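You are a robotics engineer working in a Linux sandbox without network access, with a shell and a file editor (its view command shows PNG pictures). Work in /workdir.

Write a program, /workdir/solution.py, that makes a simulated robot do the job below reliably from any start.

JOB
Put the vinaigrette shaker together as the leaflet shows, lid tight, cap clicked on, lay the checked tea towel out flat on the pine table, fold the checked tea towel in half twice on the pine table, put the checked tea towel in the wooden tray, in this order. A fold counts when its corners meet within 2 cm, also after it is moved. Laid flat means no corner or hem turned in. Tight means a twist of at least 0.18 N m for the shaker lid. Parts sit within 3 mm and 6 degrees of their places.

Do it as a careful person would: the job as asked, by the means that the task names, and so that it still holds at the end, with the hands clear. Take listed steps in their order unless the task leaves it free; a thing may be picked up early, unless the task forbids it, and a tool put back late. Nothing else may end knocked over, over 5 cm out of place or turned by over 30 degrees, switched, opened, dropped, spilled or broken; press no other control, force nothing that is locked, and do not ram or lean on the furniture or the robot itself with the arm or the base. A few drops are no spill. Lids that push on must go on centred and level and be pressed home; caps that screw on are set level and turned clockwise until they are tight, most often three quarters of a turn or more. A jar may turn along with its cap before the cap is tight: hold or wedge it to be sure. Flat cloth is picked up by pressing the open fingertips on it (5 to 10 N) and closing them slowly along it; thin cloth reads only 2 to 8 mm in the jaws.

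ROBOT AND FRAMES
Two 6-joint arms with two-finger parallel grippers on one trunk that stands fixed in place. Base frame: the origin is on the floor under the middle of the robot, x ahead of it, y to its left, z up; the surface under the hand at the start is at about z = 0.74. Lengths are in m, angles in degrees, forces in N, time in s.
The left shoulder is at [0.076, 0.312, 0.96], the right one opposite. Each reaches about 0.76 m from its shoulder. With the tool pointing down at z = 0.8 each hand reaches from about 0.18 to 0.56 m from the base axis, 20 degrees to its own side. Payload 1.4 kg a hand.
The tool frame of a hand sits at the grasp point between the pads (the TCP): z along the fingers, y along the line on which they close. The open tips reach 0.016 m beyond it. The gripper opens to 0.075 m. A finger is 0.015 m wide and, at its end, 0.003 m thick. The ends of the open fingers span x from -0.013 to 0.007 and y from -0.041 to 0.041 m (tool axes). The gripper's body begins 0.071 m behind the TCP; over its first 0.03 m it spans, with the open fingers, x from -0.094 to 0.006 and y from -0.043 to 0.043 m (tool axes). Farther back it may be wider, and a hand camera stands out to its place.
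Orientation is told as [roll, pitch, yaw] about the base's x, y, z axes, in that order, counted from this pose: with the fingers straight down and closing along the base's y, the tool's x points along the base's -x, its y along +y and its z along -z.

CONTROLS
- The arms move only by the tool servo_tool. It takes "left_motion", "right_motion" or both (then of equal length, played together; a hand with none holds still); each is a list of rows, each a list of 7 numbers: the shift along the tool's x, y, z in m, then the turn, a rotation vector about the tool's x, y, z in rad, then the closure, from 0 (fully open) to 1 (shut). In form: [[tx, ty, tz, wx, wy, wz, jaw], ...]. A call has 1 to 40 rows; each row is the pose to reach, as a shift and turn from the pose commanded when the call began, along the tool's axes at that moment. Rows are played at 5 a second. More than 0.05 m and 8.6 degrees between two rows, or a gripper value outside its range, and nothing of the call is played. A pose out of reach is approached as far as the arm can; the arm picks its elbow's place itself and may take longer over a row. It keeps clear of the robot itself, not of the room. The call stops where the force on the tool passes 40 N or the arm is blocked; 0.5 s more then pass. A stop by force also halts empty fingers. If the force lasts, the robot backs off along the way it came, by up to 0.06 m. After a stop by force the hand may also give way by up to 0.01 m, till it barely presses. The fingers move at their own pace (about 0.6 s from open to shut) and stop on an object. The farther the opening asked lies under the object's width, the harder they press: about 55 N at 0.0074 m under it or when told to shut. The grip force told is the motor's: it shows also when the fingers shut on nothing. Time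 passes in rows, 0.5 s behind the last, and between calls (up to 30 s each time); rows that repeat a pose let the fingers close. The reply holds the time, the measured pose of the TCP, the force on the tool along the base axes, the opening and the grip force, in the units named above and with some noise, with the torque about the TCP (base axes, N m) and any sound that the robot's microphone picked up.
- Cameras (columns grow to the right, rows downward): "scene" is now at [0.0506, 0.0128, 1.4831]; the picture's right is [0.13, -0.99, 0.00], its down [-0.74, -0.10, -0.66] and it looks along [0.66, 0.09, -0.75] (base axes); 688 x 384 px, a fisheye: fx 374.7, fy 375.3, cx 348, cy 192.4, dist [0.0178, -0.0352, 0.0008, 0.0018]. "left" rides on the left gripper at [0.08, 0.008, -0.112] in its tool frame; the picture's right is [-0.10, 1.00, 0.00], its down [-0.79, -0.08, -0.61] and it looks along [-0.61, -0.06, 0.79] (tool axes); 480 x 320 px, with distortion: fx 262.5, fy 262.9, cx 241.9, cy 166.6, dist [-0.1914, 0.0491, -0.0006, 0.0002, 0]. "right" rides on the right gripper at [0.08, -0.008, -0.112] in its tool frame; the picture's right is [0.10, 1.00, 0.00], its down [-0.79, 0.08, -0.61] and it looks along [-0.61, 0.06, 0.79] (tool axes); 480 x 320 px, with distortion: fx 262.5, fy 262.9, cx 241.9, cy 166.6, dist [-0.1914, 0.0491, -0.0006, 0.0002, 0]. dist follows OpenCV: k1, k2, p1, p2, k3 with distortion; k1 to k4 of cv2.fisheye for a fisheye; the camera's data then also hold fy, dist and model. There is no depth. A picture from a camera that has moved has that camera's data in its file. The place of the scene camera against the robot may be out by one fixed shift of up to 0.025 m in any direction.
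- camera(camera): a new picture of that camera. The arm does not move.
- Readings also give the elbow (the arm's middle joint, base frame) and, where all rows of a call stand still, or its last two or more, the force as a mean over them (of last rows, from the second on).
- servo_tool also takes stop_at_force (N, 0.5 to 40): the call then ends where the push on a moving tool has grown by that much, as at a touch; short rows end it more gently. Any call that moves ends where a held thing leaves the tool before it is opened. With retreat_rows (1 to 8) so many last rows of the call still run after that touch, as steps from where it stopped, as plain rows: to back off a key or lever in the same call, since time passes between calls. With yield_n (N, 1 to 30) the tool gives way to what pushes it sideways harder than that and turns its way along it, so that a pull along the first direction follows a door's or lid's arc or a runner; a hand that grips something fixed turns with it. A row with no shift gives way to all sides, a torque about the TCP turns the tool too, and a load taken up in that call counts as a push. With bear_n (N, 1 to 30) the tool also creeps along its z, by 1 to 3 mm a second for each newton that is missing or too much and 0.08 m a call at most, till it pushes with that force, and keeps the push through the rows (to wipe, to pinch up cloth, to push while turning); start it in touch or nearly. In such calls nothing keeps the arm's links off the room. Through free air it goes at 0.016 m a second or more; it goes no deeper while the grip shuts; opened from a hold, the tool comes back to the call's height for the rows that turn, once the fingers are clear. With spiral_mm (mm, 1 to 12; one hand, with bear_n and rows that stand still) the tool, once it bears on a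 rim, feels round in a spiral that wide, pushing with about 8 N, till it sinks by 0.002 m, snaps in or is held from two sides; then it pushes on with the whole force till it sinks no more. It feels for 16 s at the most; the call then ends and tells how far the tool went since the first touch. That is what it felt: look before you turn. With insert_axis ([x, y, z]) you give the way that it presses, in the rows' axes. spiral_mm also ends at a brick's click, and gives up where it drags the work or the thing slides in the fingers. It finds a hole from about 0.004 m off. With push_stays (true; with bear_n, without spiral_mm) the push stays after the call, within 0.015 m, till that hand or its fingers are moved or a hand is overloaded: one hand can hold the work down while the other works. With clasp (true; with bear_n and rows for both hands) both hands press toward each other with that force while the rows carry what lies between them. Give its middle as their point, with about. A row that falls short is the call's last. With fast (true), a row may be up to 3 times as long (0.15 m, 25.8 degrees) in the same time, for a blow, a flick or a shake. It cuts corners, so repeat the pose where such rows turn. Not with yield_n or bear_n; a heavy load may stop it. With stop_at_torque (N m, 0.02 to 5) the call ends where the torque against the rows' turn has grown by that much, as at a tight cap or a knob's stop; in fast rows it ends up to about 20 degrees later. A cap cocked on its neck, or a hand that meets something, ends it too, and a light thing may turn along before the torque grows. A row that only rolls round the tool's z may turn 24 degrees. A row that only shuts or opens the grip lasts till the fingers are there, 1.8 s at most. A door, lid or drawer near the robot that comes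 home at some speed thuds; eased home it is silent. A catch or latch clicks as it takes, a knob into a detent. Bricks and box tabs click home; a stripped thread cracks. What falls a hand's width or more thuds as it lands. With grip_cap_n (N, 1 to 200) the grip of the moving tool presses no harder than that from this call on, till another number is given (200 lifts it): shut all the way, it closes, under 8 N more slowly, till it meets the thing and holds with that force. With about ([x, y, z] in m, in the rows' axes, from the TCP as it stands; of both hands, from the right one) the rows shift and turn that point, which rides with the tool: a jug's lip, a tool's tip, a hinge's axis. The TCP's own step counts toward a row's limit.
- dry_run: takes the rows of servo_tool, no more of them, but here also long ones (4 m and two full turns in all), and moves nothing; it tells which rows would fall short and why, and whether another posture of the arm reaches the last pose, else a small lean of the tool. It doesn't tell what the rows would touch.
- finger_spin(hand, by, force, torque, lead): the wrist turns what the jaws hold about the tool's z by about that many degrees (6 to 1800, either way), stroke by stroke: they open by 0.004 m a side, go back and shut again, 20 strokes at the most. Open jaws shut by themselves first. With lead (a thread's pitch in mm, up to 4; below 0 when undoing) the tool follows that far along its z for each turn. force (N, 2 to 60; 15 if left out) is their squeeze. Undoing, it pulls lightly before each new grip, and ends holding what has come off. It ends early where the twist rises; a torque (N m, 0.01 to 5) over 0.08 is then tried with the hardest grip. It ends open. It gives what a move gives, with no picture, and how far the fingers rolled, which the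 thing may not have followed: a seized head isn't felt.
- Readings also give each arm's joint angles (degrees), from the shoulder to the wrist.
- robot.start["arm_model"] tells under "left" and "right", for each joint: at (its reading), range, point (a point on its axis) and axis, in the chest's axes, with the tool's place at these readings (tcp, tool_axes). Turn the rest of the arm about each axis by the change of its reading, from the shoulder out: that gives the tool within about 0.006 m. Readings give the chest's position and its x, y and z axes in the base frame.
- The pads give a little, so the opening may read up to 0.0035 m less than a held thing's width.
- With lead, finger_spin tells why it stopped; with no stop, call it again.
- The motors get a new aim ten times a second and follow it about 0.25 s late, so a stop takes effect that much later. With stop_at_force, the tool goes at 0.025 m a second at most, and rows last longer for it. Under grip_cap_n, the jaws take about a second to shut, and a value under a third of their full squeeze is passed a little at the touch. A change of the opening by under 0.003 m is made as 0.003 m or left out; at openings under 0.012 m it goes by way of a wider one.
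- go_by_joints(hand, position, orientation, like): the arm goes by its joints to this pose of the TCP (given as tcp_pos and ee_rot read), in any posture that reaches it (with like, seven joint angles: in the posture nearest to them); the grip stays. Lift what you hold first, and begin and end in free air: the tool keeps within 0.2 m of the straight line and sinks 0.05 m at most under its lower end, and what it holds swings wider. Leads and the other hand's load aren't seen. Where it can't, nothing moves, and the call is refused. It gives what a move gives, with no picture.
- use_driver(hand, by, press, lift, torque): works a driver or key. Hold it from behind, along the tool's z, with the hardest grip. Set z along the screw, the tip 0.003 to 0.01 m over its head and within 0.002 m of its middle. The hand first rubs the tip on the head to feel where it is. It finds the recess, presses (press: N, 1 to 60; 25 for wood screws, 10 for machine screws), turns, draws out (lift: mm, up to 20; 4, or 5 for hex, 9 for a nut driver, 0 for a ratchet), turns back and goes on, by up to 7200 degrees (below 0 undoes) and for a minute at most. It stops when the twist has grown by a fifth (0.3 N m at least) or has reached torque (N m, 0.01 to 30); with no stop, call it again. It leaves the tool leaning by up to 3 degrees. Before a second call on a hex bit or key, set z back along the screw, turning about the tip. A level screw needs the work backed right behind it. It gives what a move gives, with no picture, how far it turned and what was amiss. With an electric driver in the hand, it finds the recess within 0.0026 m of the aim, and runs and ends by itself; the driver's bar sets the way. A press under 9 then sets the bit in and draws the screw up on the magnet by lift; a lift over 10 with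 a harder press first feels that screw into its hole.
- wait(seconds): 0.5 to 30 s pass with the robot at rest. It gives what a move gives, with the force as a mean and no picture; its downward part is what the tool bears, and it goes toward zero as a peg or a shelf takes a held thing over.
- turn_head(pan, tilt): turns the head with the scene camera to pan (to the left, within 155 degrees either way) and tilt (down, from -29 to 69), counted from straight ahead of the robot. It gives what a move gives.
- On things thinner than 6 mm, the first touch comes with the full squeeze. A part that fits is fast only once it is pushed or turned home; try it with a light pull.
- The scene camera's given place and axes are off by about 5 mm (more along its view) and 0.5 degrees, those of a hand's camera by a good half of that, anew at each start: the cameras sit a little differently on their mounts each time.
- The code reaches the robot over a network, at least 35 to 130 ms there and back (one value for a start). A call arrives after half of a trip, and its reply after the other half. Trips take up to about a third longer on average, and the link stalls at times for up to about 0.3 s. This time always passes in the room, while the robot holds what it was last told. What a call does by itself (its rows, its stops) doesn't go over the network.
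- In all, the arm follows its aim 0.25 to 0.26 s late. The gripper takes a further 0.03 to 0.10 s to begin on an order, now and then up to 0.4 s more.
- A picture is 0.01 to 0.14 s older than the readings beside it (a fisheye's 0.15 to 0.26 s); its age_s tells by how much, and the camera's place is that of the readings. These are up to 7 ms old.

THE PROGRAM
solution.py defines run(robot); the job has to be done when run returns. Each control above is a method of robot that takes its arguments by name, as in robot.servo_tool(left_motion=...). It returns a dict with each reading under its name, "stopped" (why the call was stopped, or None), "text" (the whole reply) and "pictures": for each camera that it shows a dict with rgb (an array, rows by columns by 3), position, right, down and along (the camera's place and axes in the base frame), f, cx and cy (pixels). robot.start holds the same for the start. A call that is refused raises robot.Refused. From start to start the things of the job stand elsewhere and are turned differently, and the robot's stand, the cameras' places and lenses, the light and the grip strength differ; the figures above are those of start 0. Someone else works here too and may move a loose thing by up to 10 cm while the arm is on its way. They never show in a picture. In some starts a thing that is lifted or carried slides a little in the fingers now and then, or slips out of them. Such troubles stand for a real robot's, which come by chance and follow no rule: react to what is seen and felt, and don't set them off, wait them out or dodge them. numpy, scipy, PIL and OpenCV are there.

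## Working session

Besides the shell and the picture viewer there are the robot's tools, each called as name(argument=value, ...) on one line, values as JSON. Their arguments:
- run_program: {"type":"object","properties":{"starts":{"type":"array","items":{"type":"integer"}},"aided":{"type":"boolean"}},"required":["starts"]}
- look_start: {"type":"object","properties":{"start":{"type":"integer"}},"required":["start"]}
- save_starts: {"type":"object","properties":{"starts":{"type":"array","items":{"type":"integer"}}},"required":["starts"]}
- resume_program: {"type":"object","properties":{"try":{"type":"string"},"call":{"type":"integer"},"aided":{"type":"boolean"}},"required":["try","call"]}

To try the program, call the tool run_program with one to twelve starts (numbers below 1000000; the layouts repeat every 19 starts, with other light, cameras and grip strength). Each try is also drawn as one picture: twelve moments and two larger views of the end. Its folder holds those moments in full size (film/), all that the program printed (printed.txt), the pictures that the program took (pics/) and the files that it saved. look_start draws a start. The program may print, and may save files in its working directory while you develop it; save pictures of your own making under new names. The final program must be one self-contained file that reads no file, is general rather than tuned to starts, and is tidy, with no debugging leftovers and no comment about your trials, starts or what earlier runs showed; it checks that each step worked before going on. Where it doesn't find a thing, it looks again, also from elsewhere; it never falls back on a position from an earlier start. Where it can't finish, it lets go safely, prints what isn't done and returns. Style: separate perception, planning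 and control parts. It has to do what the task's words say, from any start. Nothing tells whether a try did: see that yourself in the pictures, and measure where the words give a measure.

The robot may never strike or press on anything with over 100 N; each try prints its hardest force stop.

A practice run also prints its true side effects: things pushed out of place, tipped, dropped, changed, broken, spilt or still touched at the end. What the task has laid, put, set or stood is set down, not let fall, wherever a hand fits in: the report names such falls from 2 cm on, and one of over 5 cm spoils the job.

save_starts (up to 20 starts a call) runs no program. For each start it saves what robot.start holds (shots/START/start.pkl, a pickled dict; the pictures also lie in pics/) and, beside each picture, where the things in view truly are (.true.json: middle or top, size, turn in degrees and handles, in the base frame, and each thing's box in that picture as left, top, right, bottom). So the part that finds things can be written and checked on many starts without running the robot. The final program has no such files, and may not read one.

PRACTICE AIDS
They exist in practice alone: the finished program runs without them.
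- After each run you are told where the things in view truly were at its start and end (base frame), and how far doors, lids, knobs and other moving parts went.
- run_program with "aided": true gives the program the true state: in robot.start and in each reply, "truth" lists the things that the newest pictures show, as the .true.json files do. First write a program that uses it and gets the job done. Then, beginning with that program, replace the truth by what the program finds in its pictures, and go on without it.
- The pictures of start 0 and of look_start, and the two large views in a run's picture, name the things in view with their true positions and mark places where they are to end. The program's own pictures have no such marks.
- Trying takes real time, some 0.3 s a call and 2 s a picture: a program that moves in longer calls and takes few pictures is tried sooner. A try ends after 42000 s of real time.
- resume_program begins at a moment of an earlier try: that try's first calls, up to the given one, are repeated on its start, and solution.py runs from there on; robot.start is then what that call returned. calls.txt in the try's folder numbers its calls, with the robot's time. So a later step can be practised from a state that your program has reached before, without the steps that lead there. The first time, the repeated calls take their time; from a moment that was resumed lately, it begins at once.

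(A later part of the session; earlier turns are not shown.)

View /workdir/view/a.png

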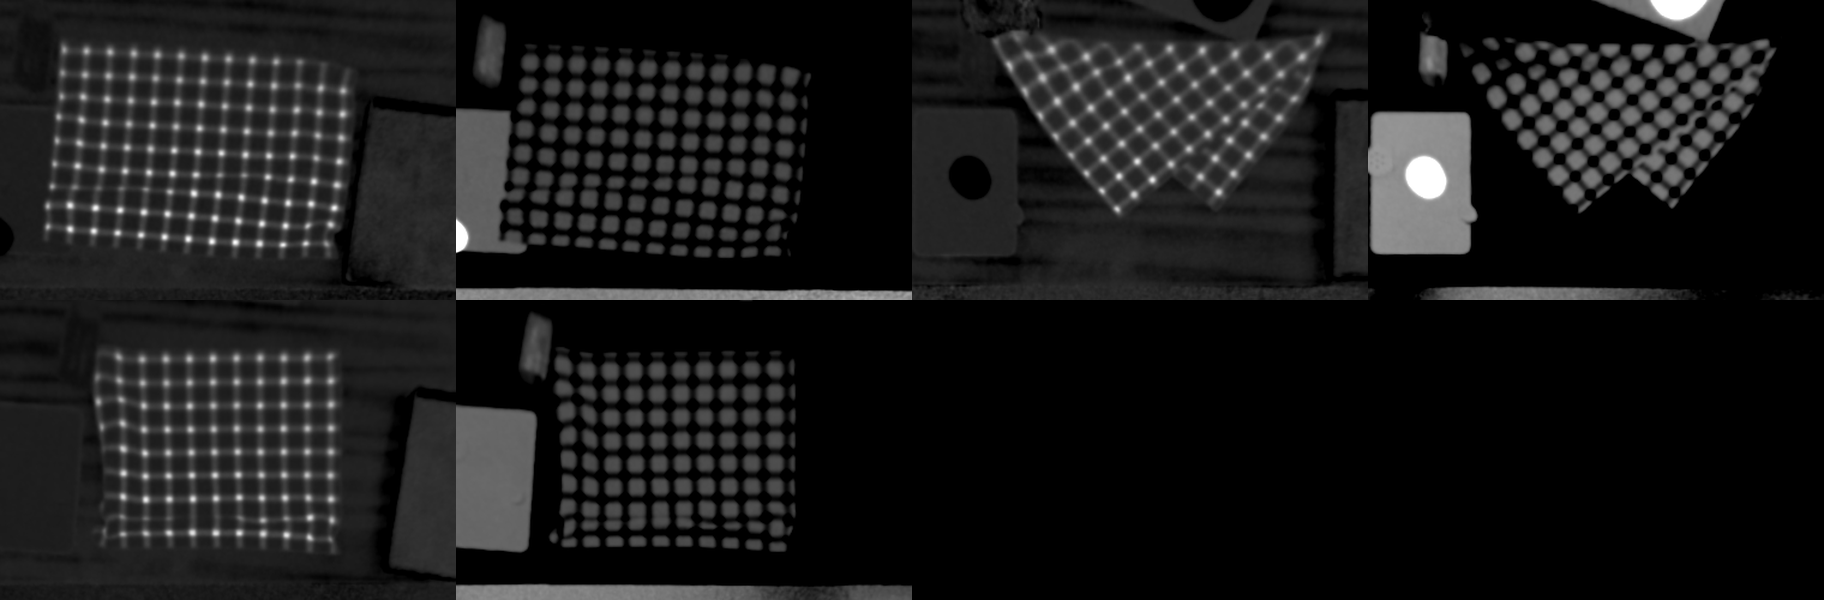

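```bash
cd /workdir/dev && cat > src/32_cloth_planning.py <<'E'


TIPS = vec(-0.001, 0, 0.016)
USUAL_TOWEL = (0.34, 0.48)


def plan_spread(layout, size=USUAL_TOWEL):
    """Where the towel is to lie, with a long hem toward the robot: off the tray, and off the board if it can be."""
    options, paper = [], cKDTree(WORKTOP.points(0)[layout.leaflet][:, :2])
    tray, board = (slab.outline(0.02)[0] for slab in (layout.tray, layout.board))
    for y, yaw in itertools.product(np.arange(-0.25, 0.1, 0.005), range(-8, 9, 2)):
        near = 0.212 + size[1] / 2 * abs(heading(yaw)[1])
        spread = Slab(vec(near + size[0] / 2, y), yaw, size)
        wants = (3 * (0.03 - spread.distance(tray).min()), 0.025 - spread.distance(board).min(),
                 2 * (0.08 - paper.query(spread.outline(0.03)[0])[0].min()))
        options.append((np.square(np.maximum(wants, 0)).sum() + (yaw / 300) ** 2 + (y / 30) ** 2, spread))
    return best(options)


def room_beyond(layout, spread):
    """How far from the middle of its place, away from the robot, the towel may hang without touching the leaflet."""
    paper = (WORKTOP.points(0)[layout.leaflet][:, :2] - spread.centre) @ spread.axes.T
    ahead = paper[abs(paper[:, 1]) < spread.size[1] / 2 + 0.02, 0]
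    return min(ahead.min(initial=1.0) - 0.015, 0.615 - spread.centre[0])


def tips_at(point, axes):
    """The tool's pose in which the fingertips stand on a point."""
    return Pose(point - axes @ TIPS + UP * 0.007 * abs(axes[2, 0]), axes)


def yaw_of(pose):
    """The yaw that a tool would have if it were swung to point down."""
    return bearing(-(rotation_between(pose.R[:, 2], -UP) @ pose.R[:, 0]))


def holding(arm, point, yaw):
    """A pose with the fingertips at a point, or as near to it as the arm gets. Far out, the hand leans."""
    out = arm.outward(point)
    lean = np.interp(point[0], (0.45, 0.55), (0, 20))
    for shift in sorted(np.arange(-0.05, 0.051, 0.01), key=abs):
        tips = point + heading(out) * shift
        axes = tool_axes(out + np.clip(wrap(yaw - out), -105, 105), lean, out)
        pose = leant_into_reach(arm, Pose(tips - axes @ TIPS, axes), about=tips)
        if pose:
            return pose
    raise Trouble(f"the {arm.name} arm does not reach {np.round(point, 2)}")


def plan_pinch(arm, point, yaws, room, gap):
    """A pose with both fingertips level on a point, at one of the yaws, a list of (cost, yaw)."""
    options, point = [], at_height(point, TABLE + BOARD_HEIGHT * (room.layout.board.distance(point) < gap / 3))
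    for (cost, yaw), pitch in itertools.product(yaws, (0, 8, -8, 16, -16, 24, -24, 32, -32, 40)):
        pose = tips_at(point, tool_axes(yaw, pitch))
        options.append((cost + abs(pitch) / 16 + awkwardness(arm, pose, room, gap), pose))
    return best(options)


def astride(corner, facing=None):
    """The yaws at which the fingers stand on either side of a corner; by choice with the camera
    over the cloth if `facing` is true, and on the other side if it is false."""
    inward = bearing(corner.inward)
    return [(abs(turn) / 12 + 6 * (facing is not None and facing != (side == 180)), inward + side + turn)
            for side in (0, 180) for turn in (0, 15, -15, 30, -30, 45, -45)]


def arch(start, end):
    """The way of a corner that is turned over like a page: half a circle."""
    middle, radius = (start + end) / 2, norm(end - start) / 2
    return [middle + (start - middle) * heading(angle)[0] + UP * 0.93 * radius * heading(angle)[1]
            for angle in range(30, 181, 15)]
E
cat > src/60_towel.py <<'E'


INSET, PINCH_GAP = 0.018, 0.05


def fingertips(arm):
    return arm.pose.to_base(TIPS)


class ClothHandler:
    """Pinches, moves and lets go of cloth."""

    def __init__(self, rig, layout, parts):
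        self.rig, self.layout = rig, layout
        self.room = Room(layout, parts, heap=False)
        self.grips = {}

    def survey(self):
        return Cloth(self.rig.look(), self.layout)

    def pose_at(self, arm, corner, facing, inset=INSET):
        pose = plan_pinch(arm, corner.tip + corner.inward * inset, astride(corner, facing), self.room, PINCH_GAP)
        if pose is None:
            raise Trouble(f"the {arm.name} hand cannot get at a corner of the towel")
        return pose

    def close_look(self, arm, corner, facing):
        """The cloth about a corner, seen from just over it."""
        pose = self.pose_at(arm, corner, facing)
        self.rig.travel(arm, overhead(arm, pose, pose.p[2] + 0.06), hold=3, gap=WIDEST, grip_cap_n=200)
        return Cloth(self.rig.look(arm), self.layout, patch(corner.tip))

    def find_corner(self, arm, corner, facing):
        seen = self.close_look(arm, corner, facing).corner_near(corner, 0.045)
        trace("corner", arm.name, corner.tip, seen and ((seen.tip - corner.tip) * 1000, seen.angle, angle_between(seen.inward, corner.inward)), towel_truth(seen or corner))  #DBG
        if seen is None:
            raise Trouble("a corner of the towel is not where it was")
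        return seen

    def pinch_corner(self, arm, corner, facing, inset=INSET):
        self.pinch(arm, self.pose_at(arm, corner, facing, inset), bearing(corner.inward))

    def pinch(self, arm, pose, inward, gap=PINCH_GAP, force=5):
        """Gathers the cloth between the fingertips. It runs on from there toward the bearing `inward`."""
        rig = self.rig
        if norm((pose.p - arm.target.p)[:2]) > 0.06:
            rig.travel(arm, overhead(arm, pose, pose.p[2] + 0.06), hold=0, gap=gap, grip_cap_n=200)
        rig.straight({arm: pose.raised(0.02)}, pace=0.015, gap=gap)
        rig.settle({arm: pose.raised(0.02)}, within=0.0025)
        rig.straight({arm: pose}, pace=0.006, free=False, hold=0)
        for push in (force, force + 3, force + 6):
            rig.follow({arm: [pose]}, push=-UP * push, least=2)
            trace("pressed", (arm.pose.p - pose.p) * 1000, arm.force, rotvec_of(arm.pose.R @ pose.R.T))  #DBG
            if arm.force[2] > force:
                break
        for _ in range(2):
            with contextlib.suppress(Dropped):
                rig.grip([arm], 0, rows=8, hold=3)
                break
        rig.straight({arm: pose.raised(0.02)}, pace=0.01)
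        trace("pinched", arm.opening, yaw_of(arm.pose), towel_held(arm))  #DBG
        self.grips[arm] = wrap(yaw_of(pose) - inward)
        self.check_grips()

    def check_grips(self):
        for arm in list(self.grips):
            if arm.opening < 0.0004:
                del self.grips[arm]
                raise Dropped(f"the {arm.name} hand has no hold on the towel")

    def carry(self, ways, pace=0.025, **options):
        """Takes the fingertips together along {arm: [(point, inward)]}, leaning as they must.

        `inward` is the bearing at which the cloth is to leave the fingers; None keeps it.
        """
        routes = {}
        counts = np.max([np.ceil(norm(np.diff([arm.target.to_base(TIPS)] + [point for point, _ in way], axis=0)) / 0.04)
                         for arm, way in ways.items()], axis=0).astype(int)
        for arm, way in ways.items():
            here, yaw, routes[arm] = arm.target.to_base(TIPS), yaw_of(arm.target), []
            for (point, inward), count in zip(way, np.maximum(counts, 1)):
                out = arm.outward(point)
                turn = 0 if inward is None else wrap(inward + self.grips[arm] - out) - wrap(yaw - out)
                routes[arm] += [holding(arm, here + (point - here) * share, yaw + turn * share)
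                                for share in np.arange(1, count + 1) / count]
                here, yaw = point, yaw + turn
        self.rig.follow(routes, pace=pace, **options)
        self.check_grips()

    def release(self, *arms, gap=0.04):
        for arm in arms:
            self.grips.pop(arm, None)
        self.rig.grip(arms, gap, rows=5, hold=3)
        self.rig.straight({arm: overhead(arm, arm.target, arm.target.p[2] + 0.05) for arm in arms}, pace=0.012, hold=0)

    def withdraw(self, *arms):
        arms = arms or self.rig.arms
        self.rig.straight({arm: overhead(arm, arm.target) for arm in arms}, hold=0)
        park(self.rig, *arms)

    def low(self, point):
        """The place just over whatever lies about a point."""
        heights = ndimage.maximum_filter(self.layout.heights * ~self.layout.leaflet, 19)
        return at_height(point, TABLE + 0.012 + self.layout.at(point[None], heights)[0])


class TowelJob(ClothHandler):
    """Opens the towel out, folds it and puts it away."""

    def __init__(self, rig, layout, parts):
        super().__init__(rig, layout, parts)
        self.spread = plan_spread(layout)

    def abreast(self, stations, span, inward=90, **options):
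        """Takes both hands, `span` apart, through (along, z) stations over the towel's place."""
        self.carry({arm: [(self.spread.at(along, arm.side * span / 2, z), self.spread.yaw - arm.side * inward)
                          for along, z in stations] for arm in self.rig.arms}, **options)

    def stretch(self, station, span, widest, inward=90):
        """Moves the hands apart till the cloth holds them back. Returns its length between them."""
        self.abreast([station], span, inward)
        while span < widest:
            span += 0.014
            self.abreast([station], span, inward, free=False)
            apart = norm(fingertips(self.rig.left) - fingertips(self.rig.right))
            asked = norm(self.rig.left.target.to_base(TIPS) - self.rig.right.target.to_base(TIPS))
            trace("stretch", asked, apart, self.rig.right.force[1] - self.rig.left.force[1])  #DBG
            if asked - apart > 0.008:
                break
        trace("stretched", apart, towel_truth(self.rig.look() and None))  #DBG
        return apart

    def take_ends(self):
        """Hangs the towel from one hand and trails its lowest corner over the table for the other."""
        left, right = self.rig.arms
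        far, aside = heading(0), heading(90)
        self.pinch_corner(right, replace(self.survey().tip_toward(far), inward=-far), True, inset=0.025)
        start, y = right.target.p, min(self.spread.centre[1] + 0.17, 0.07)
        self.carry({right: [(vec(start[0] - 0.04, start[1], 0.9), None), (vec(0.42, y - 0.04, 1.1), 200),
                            (vec(0.4, y, 1.38), 210)]}, hold=6)
        self.carry({right: [(vec(0.4, y - 0.1, 1.31), 180), (vec(0.4, y - 0.3, 1.17), 140),
                            (vec(0.4, y - 0.52, 1.0), 110)]})
        tip = self.survey().tip_toward(aside)
        tip = self.close_look(left, tip, False).tip_toward(aside, tip.tip, 0.05) or tip
        trace("trailed", tip, towel_truth(tip))  #DBG
        self.pinch_corner(left, tip, False, inset=0.022)

    def lay_doubled(self, shortest):
        """Lays the towel, held at the ends of a diagonal, so that the other two corners point at the robot.

        Returns the view of it, and those corners by the hand that each is nearer to.
        """
        self.carry({arm: [(at_height(arm.target.p, max(arm.target.p[2], 0.9)), None)] for arm in self.rig.arms}, hold=0)
        self.abreast([(-0.04, 1.09)], shortest - 0.04, hold=0)
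        span = self.stretch((-0.1, 1.09), shortest, 0.63) - 0.012
        self.abreast([(-0.14, 1.05), (-0.02, 0.95), (0.14, 0.82)], span)
        cloth = self.survey()
        flaps = {arm: cloth.corner_near(Corner(self.spread.at(-0.1, arm.side * 0.085), heading(self.spread.yaw)), 0.1)
                 for arm in self.rig.arms}
        trace("flaps", [c and (c.tip, round(c.angle), len(cloth.weave_at(c, 0.005).points), towel_truth(c)) for c in flaps.values()], towel_truth())  #DBG
        if None in flaps.values() or flaps[self.rig.left] is flaps[self.rig.right]:
            raise Trouble("the towel's corners do not show")
        top = max(flaps, key=lambda arm: len(cloth.weave_at(flaps[arm], 0.005).points))
        return flaps, top

    def put_down(self, *arms):
        self.carry({arm: [(self.low(arm.target.to_base(TIPS)), None)] for arm in arms}, pace=0.015)
        self.release(*arms)

    def take_flaps(self, flaps, top):
        """Lets go of the doubled towel and takes it by its two flaps, the upper one first."""
        self.put_down(*self.rig.arms)
        self.withdraw(self.rig.other(top))
        self.pinch_corner(top, self.find_corner(top, flaps[top], False), False)
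        self.carry({top: [(top.target.p + vec(0.04, 0.14 * top.side, 0.05), -30 * top.side)]})
        under = self.rig.other(top)
        self.pinch_corner(under, self.find_corner(under, flaps[under], False), False)

    def take_hem(self, flaps, top):
        """Changes one hand over to the upper flap, so that a long hem runs between the hands."""
        self.put_down(top)
        self.pinch_corner(top, self.find_corner(top, flaps[top], False), False)
        self.carry({top: [(top.target.p + vec(0.03, 0, 0.12), None)]}, hold=0)

    def lay_from_hem(self):
        """Hangs the towel by the hem that is held and draws it out over the table, toward the robot."""
        span = self.stretch((0.07, 1.13), 0.41, 0.53, 45) - 0.004
        self.spread = plan_spread(self.layout, (0.72 * span, span + 0.01))
        far, near, drop = room_beyond(self.layout, self.spread), 0.012 - self.spread.size[0] / 2, self.spread.size[0]
        self.abreast([(far, TABLE + drop + 0.035)], span, 45, hold=5)
        bow = [(far - (far - near) * heading(angle)[1], TABLE + 0.01 + drop * heading(angle)[0]) for angle in range(8, 91, 8)]
        self.abreast(bow + [(near, TABLE + 0.012)], span, 45)
        self.release(*self.rig.arms)
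        self.withdraw()
E
sed -i 's/^import itertools/import contextlib\nimport itertools/' src/10_geometry.py; cat x10.py; sed -n '/^class ShakerJob/,/def stand_bottle/p' src/52_shaker.py
```

```text
def body(robot):
    rig=Rig(robot); layout,views=calibrate(rig); job=ShakerJob(rig,layout,views)
    checkpoint('cal',rig,(layout,job.parts))
    for k,(name,step) in enumerate(job.steps()):
        for tries in range(3):
            try: step(); break
            except Trouble as t:
                trace('TROUBLE',name,t,level=0); job.free_hands()
        else: return
        trace(truths()); checkpoint(f's{k}',rig,(layout,job.parts))
    park(rig); rig.look(); trace(truths(),level=0); checkpoint('done',rig,(layout,job.parts))
class ShakerJob(PartHandler):
    """Assembles the shaker; the right hand holds the bottle for the last twist."""

    TIGHT = 0.28

    def steps(self):
        return [("stand the bottle up", self.stand_bottle), ("put the strainer in", self.insert_strainer),
                ("put the lid on", self.start_lid), ("tighten the lid", self.tighten_lid),
                ("click the cap on", self.fit_cap)]

    def free_hands(self):
        """Sets down whatever is held, so that a step can be begun again."""
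        rig, arm = self.rig, self.arm
        if rig.right.gap < WIDEST:
            self.release_bottle()
        if self.held and holds(arm, self.held.kind):
            rig.travel(arm, overhead(arm, arm.target))
            self.put(standing(self.held.kind, plan_site(arm, self.room(), self.in_hand())))
        self.held = None
        rig.grip([arm], WIDEST)
        rig.travel(arm, parking(arm))

    def stand_bottle(self):
```

```bash
cd /workdir/dev && cat > a.py <<'E'
from ed import *
cut('60_towel.py','        self.abreast([(far, TABLE + drop','        self.release(*self.rig.arms)\n        self.withdraw()','''        way = laying(drop)
        self.abreast([(far, way[0][1])], span, 45, hold=5)
        self.abreast([(max(far - ahead, near), z) for ahead, z in way[1:]] + [(near, TABLE + 0.012)], span, 45)
''')
sub('32_cloth_planning.py','def arch','''def laying(length):
    """The (distance, z) stations of a hand that lays hanging cloth of this length down without slack."""
    shares = ((0, 1.1), (0.07, 0.9), (0.27, 0.8), (0.54, 0.63), (0.82, 0.38), (0.97, 0.17))
    return [(ahead * length, TABLE + height * length) for ahead, height in shares]


def arch''')
E
python3 a.py; cat > x14.py <<'E'
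def shaker_first(robot):
    rig=Rig(robot); layout,views=calibrate(rig); job=ShakerJob(rig,layout,views)
    checkpoint('cal',rig,(layout,job.parts))
    for k,(name,step) in enumerate(job.steps()):
        for tries in range(3):
            try: step(); break
            except Trouble as t:
                trace('TROUBLE',name,t,level=0); job.free_hands()
        else: break
    park(rig); rig.look(); trace(truths()); checkpoint('done',rig,(layout,job.parts))
    return rig,layout,job.parts
def gaps():
    c=np.array(TRUTH['checked tea towel']['own_corners']); return 'sides',(norm(c-np.roll(c,-1,0))*1000).round(0),'diag',(norm(c[:2]-c[2:])*1000).round(0)
def box(job):
    cloth=job.survey(); (cx,cy),(w,h),a=cv2.minAreaRect(cloth.contour.astype(np.float32))
    if w<h: w,h,a=h,w,a+90
    return Slab(vec(cx,cy),wrap(a-90,180)+90,(w,h))
def across(job,arm,point,yaw,inward,gap):
    pose=plan_pinch(arm,point,[(0,yaw),(0,yaw+180)],job.room,gap); job.pinch(arm,pose,inward,gap)
def fold1(job):
    rig=job.rig; S=job.spread; cloth=job.survey(); trace('laid',towel_truth(),*gaps(),level=0); near={}; far={}
    for arm in rig.arms:
        for d,u in ((near,-1),(far,1)):
            g=Corner(S.at(u*S.size[0]/2,arm.side*S.size[1]/2),heading(S.yaw-arm.side*(90+45*u)))
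            c=cloth.corner_near(g,0.07) or cloth.tip_toward(-g.inward); c.inward=g.inward
            d[arm]=c
    for arm in rig.arms:
        for d,facing in ((near,False),(far,True)):
            try: d[arm]=replace(job.find_corner(arm,d[arm],facing),inward=d[arm].inward)
            except Trouble as t: trace(t)
        job.pinch_corner(arm,far[arm],True)
    checkpoint('far',rig,(job.layout,job.parts,S,near,far,list(job.grips.values())))
    job.carry({arm:[(p,None) for p in arch(at_height(far[arm].tip+INSET*far[arm].inward,TABLE+0.015),at_height(near[arm].tip+INSET*near[arm].inward,TABLE+0.015))] for arm in rig.arms},pace=0.02)
    rig.look(); trace(towel_truth(),[fingertips(a)-near[a].tip for a in rig.arms])
    job.release(*rig.arms); job.withdraw()
def fold2(job,variant):
    R=job.rig.right; B=box(job); trace('fold1',towel_truth(),*gaps(),B,level=0); checkpoint('fold1',job.rig,(job.layout,job.parts,job.spread)); l=B.size[0]/2
    if variant==0:
        across(job,R,B.at(-l+0.008,0),B.yaw-90,B.yaw,0.05)
        job.carry({R:[(p,None) for p in arch(B.at(-l+0.012,0,TABLE+0.02),B.at(l-0.012,0,TABLE+0.02))]},pace=0.02)
    else:
        across(job,R,B.at(0,0),B.yaw-90,B.yaw,0.06); way=laying(l)
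        job.carry({R:[(B.at(0,0,way[0][1]+0.02),None),(B.at(0.17,0,way[0][1]+0.02),None)]},pace=0.018,hold=5); job.rig.look(); trace('hang',towel_truth())
        job.carry({R:[(B.at(0.17-d*1.2,0,z),None) for d,z in way[1:]]+[(B.at(-0.16,0,TABLE+0.012),None)]},pace=0.02)
    job.rig.look(); trace(towel_truth()); job.release(R); job.withdraw(R)
def stow(job,variant,end):
    """end: +1 the left end, -1 the right one"""
    R=job.rig.right; B=box(job); trace('fold2',towel_truth(),*gaps(),B,level=0); checkpoint('fold2',job.rig,(job.layout,job.parts,job.spread)); l=B.size[0]; T=job.layout.tray
    across(job,R,B.at(end*(l/2-0.01),0),B.yaw-90,B.yaw+90+90*end,0.055); way=laying(l)
    d=1 if variant==0 else -1; stop=d*(l/2-0.012); start=-d*(0.135 if variant==0 else 0.2); top=way[0][1]+0.04; inward=T.yaw+90+90*d
    job.carry({R:[(B.at(end*l*0.1,0,TABLE+l*0.8),None),(B.at(-end*l*0.2,0,top),None),(T.at(start,0,top),inward)]},pace=0.018,hold=5); job.rig.look(); trace('hang',towel_truth())
    s=abs(stop-start)/l/1.04
    job.carry({R:[(T.at(start+d*a*s,0,z+0.008),None) for a,z in way[1:]]+[(T.at(stop,0,TABLE+0.018),None)]},pace=0.018)
    job.rig.look(); trace(towel_truth()); job.release(R,gap=0.035); job.withdraw(R); job.survey(); trace('stowed',towel_truth(),*gaps(),level=0)
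def body(robot):
    rig,layout,parts=shaker_first(robot); job=TowelJob(rig,layout,parts.values()); job.parts=parts; L,R=rig.arms
    for tries in range(3):
        try:
            job.take_ends(); job.take_flaps(*job.lay_doubled(0.46)); job.take_hem(*job.lay_doubled(0.52)); job.lay_from_hem(); break
        except Trouble as t:
            trace('TROUBLE',t,level=0)
            if job.grips: job.put_down(*job.grips)
            job.withdraw()
    checkpoint('laid',rig,(layout,parts,job.spread))
    k=int(np.asarray(robot.start['pictures']['scene']['rgb']).sum())%4; trace('variant',k,level=0)
    fold1(job); fold2(job,min(k,1))
    stow(job,*[(1,-1),(1,-1),(0,-1),(0,1)][k])
E
python3 build.py x14.py; cat > fake.py <<'E'
"""A kinematic stand-in that replays one scene picture, to catch plain errors in motion code."""
from env import *
class FakeRig(Rig):
    def __init__(s,run,cp='cal'):
        s.L=load_log(run); st=unplain(pickle.loads(s.L['states'][cp][1])); s.arms,s.scene_error,s.extra=st; s.left,s.right=s.arms; s.sounds=[]; s.rows=0; sol_dev.RIG[0]=s; s.views=[]; s.room=None; s.worst=1
    def _servo(s,arms,motions,options):
        s.rows+=len(next(iter(motions.values())))
        for a in arms: a.q=a.goal.copy(); a.opening=max(a.gap,0.002); a.force=-a.load*1.2
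        return False
    def play(s,tracks,**o):
        if s.room:
            for a,steps in tracks.items():
                for st in steps:
                    P=a.chain.true_pose(st.q,a.errors); c=s.room.distance(P.to_base(gripper_points(st.gap)))
                    if c<0.008: print('  close',a.name,P.p,round(c,3))
        return Rig.play(s,tracks,**o)
    def look(s,arm=None): return s.view
E
cat > a.py <<'E'
from fake import *
exec(open('x14.py').read())
for run in ('027_start40','027_start54','027_start48'):
    rig=FakeRig(run,'done'); layout,parts=rig.extra; job=TowelJob(rig,layout,parts.values()); job.parts=parts; rig.room=job.room; print(run,job.spread,room_beyond(layout,job.spread))
    rig.view=[v for v in rig.L['views'] if v.fisheye][-1]; sol_dev.TRUTH.update(rig.view.truth); S=job.spread
    class FC:
        contour=None
        def corner_near(s,g,w): return replace(g)
        def tip_toward(s,way,*a): return Corner(vec(0.55,-0.1,TABLE),-way) if way[0]>0.5 else Corner(vec(0.38,-0.1,TABLE),-way)
        def weave_at(s,c,k): return type('W',(),{'points':[0]*int(100+100*c.tip[1]*SG)})
    sol_dev.Cloth=lambda *a: FC()
    for SG in (1,-1):
        job.take_ends(); job.take_flaps(*job.lay_doubled(0.46)); job.take_hem(*job.lay_doubled(0.52))
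        st=job.stretch; job.stretch=lambda a,b,c,d=90:(st(a,b,0.48,d)); job.lay_from_hem(); del job.stretch
    print('rows',rig.rows,job.spread); S=job.spread
    fold1(job)
    for k in range(4):
        box=lambda job:Slab(S.at(-0.085,0)[:2],90+S.yaw,(0.48,0.175)); fold2(job,min(k,1))
        box=lambda job:Slab(S.at(-0.085,0.12 if k==0 else -0.05)[:2],90+S.yaw,(0.245,0.175)); stow(job,*[(1,-1),(1,-1),(0,-1),(0,1)][k])
E
python3 a.py 2>&1 | grep -v '^\[0\]' | uniq | head -60
```

```text
027_start40 Slab(centre=array([0.407, 0.01 ]), yaw=-6, size=(0.34, 0.48)) 0.20791316881576316
  close right [ 0.224 -0.207  0.768] 0.001
  close right [ 0.224 -0.207  0.774] 0.001
  close right [ 0.224 -0.207  0.782] 0.001
  close right [ 0.224 -0.207  0.793] 0.001
  close right [ 0.224 -0.207  0.768] 0.001
  close right [ 0.224 -0.207  0.774] 0.001
  close right [ 0.224 -0.207  0.782] 0.001
  close right [ 0.224 -0.207  0.793] 0.001
rows 1464 Slab(centre=array([0.4 , 0.02]), yaw=-4, size=(np.float64(0.34272460941557875), np.float64(0.48600640196608164)))
  close right [ 0.226 -0.198  0.777] 0.005
Traceback (most recent call last):
  File "/workdir/dev/a.py", line 18, in <module>
    box=lambda job:Slab(S.at(-0.085,0)[:2],90+S.yaw,(0.48,0.175)); fold2(job,min(k,1))
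                                                                   ~~~~~^^^^^^^^^^^^^^
  File "<string>", line 39, in fold2
  File "<string>", line 19, in across
  File "/tmp/sol_dev.py", line 2175, in pinch
    if norm((pose.p - arm.target.p)[:2]) > 0.06:
             ^^^^^^
AttributeError: 'NoneType' object has no attribute 'p'
```

```bash
cd /workdir/dev && cat > b.py <<'E'
from ed import *
sub('32_cloth_planning.py',"lean = np.interp(point[0], (0.45, 0.55), (0, 20))","lean = np.interp(point[0], (0.22, 0.26, 0.45, 0.55), (-6, 0, 0, 20))")
sub('32_cloth_planning.py',"near = 0.212 +","near = 0.217 +")
sub('/workdir/dev/x14.py',"    pose=plan_pinch(arm,point,[(0,yaw),(0,yaw+180)],job.room,gap); job.pinch(arm,pose,inward,gap)","""    for s in (0,0.006,0.012,0.018,0.024,0.03):
        pose=plan_pinch(arm,point+heading(inward)*s,[(0,yaw),(0,yaw+180)],job.room,gap)
        if pose: break
    trace('across',s); job.pinch(arm,pose,inward,gap)""")
E
python3 b.py; python3 build.py x14.py; python3 a.py 2>&1 | grep -v '^\[0\]' | uniq | head -40
```

```text
027_start40 Slab(centre=array([0.404, 0.015]), yaw=-4, size=(0.34, 0.48)) 0.21125844630140989
  close right [ 0.23  -0.206  0.774] 0.004
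  close right [ 0.23  -0.206  0.782] 0.005
  close right [ 0.23  -0.206  0.774] 0.004
  close right [ 0.23  -0.206  0.782] 0.005
rows 1459 Slab(centre=array([0.405, 0.02 ]), yaw=-4, size=(np.float64(0.34272455793092466), np.float64(0.4860063304596176)))
  close right [ 0.232 -0.197  0.777] 0.007
  close right [ 0.306 -0.2    0.764] 0.007
  close right [ 0.306 -0.2    0.76 ] 0.006
  close right [ 0.306 -0.2    0.757] 0.005
  close right [ 0.229 -0.353  0.802] 0.006
  close right [ 0.223 -0.353  0.791] 0.001
  close right [ 0.217 -0.352  0.782] -0.005
  close right [ 0.211 -0.351  0.774] -0.011
  close right [ 0.211 -0.351  0.78 ] -0.01
  close right [ 0.211 -0.351  0.788] -0.01
  close right [ 0.211 -0.351  0.799] -0.01
  close right [ 0.211 -0.351  0.81 ] -0.008
  close right [ 0.211 -0.351  0.818] -0.0
  close right [ 0.211 -0.351  0.824] 0.005
  close right [ 0.229 -0.353  0.802] 0.006
  close right [ 0.223 -0.353  0.791] 0.001
  close right [ 0.217 -0.352  0.782] -0.005
  close right [ 0.211 -0.351  0.774] -0.011
  close right [ 0.211 -0.351  0.78 ] -0.01
  close right [ 0.211 -0.351  0.788] -0.01
  close right [ 0.211 -0.351  0.799] -0.01
  close right [ 0.211 -0.351  0.81 ] -0.008
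  close right [ 0.211 -0.351  0.818] -0.0
  close right [ 0.211 -0.351  0.824] 0.005
027_start54 Slab(centre=array([ 0.387, -0.14 ]), yaw=0, size=(0.34, 0.48)) 0.19799999999999995
rows 1439 Slab(centre=array([ 0.388, -0.135]), yaw=0, size=(np.float64(0.342724054992778), np.float64(0.486005631934414)))
  close right [ 0.217 -0.564  0.774] 0.003
  close right [ 0.217 -0.564  0.78 ] 0.003
  close right [ 0.217 -0.564  0.788] 0.003
  close right [ 0.217 -0.564  0.799] 0.003
  close right [ 0.217 -0.564  0.81 ] 0.003
  close right [ 0.217 -0.564  0.818] 0.003
  close right [ 0.217 -0.564  0.824] 0.004
  close right [ 0.217 -0.564  0.774] 0.003
```

```bash
cd /workdir/dev && sed -i 's/(0.22, 0.26, 0.45, 0.55), (-6, 0, 0, 20)/(0.2, 0.26, 0.45, 0.55), (-20, 0, 0, 20)/' src/32_cloth_planning.py; python3 build.py x14.py; python3 a.py 2>&1 | grep -v '^\[0\]' | uniq | head -20
```

```text
027_start40 Slab(centre=array([0.404, 0.015]), yaw=-4, size=(0.34, 0.48)) 0.21125844630140989
  close right [ 0.232 -0.206  0.774] 0.004
  close right [ 0.232 -0.206  0.782] 0.005
  close right [ 0.232 -0.206  0.774] 0.004
  close right [ 0.232 -0.206  0.782] 0.005
rows 1459 Slab(centre=array([0.405, 0.02 ]), yaw=-4, size=(np.float64(0.34272455793092466), np.float64(0.4860063304596176)))
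  close right [ 0.306 -0.2    0.764] 0.007
  close right [ 0.306 -0.2    0.76 ] 0.006
  close right [ 0.306 -0.2    0.757] 0.005
  close right [ 0.214 -0.351  0.773] 0.006
  close right [ 0.214 -0.352  0.779] 0.006
  close right [ 0.214 -0.352  0.787] 0.006
  close right [ 0.214 -0.352  0.798] 0.006
  close right [ 0.214 -0.352  0.809] 0.006
  close right [ 0.214 -0.352  0.818] 0.008
  close right [ 0.214 -0.351  0.773] 0.006
  close right [ 0.214 -0.352  0.779] 0.006
  close right [ 0.214 -0.352  0.787] 0.006
  close right [ 0.214 -0.352  0.798] 0.006
  close right [ 0.214 -0.352  0.809] 0.006
```

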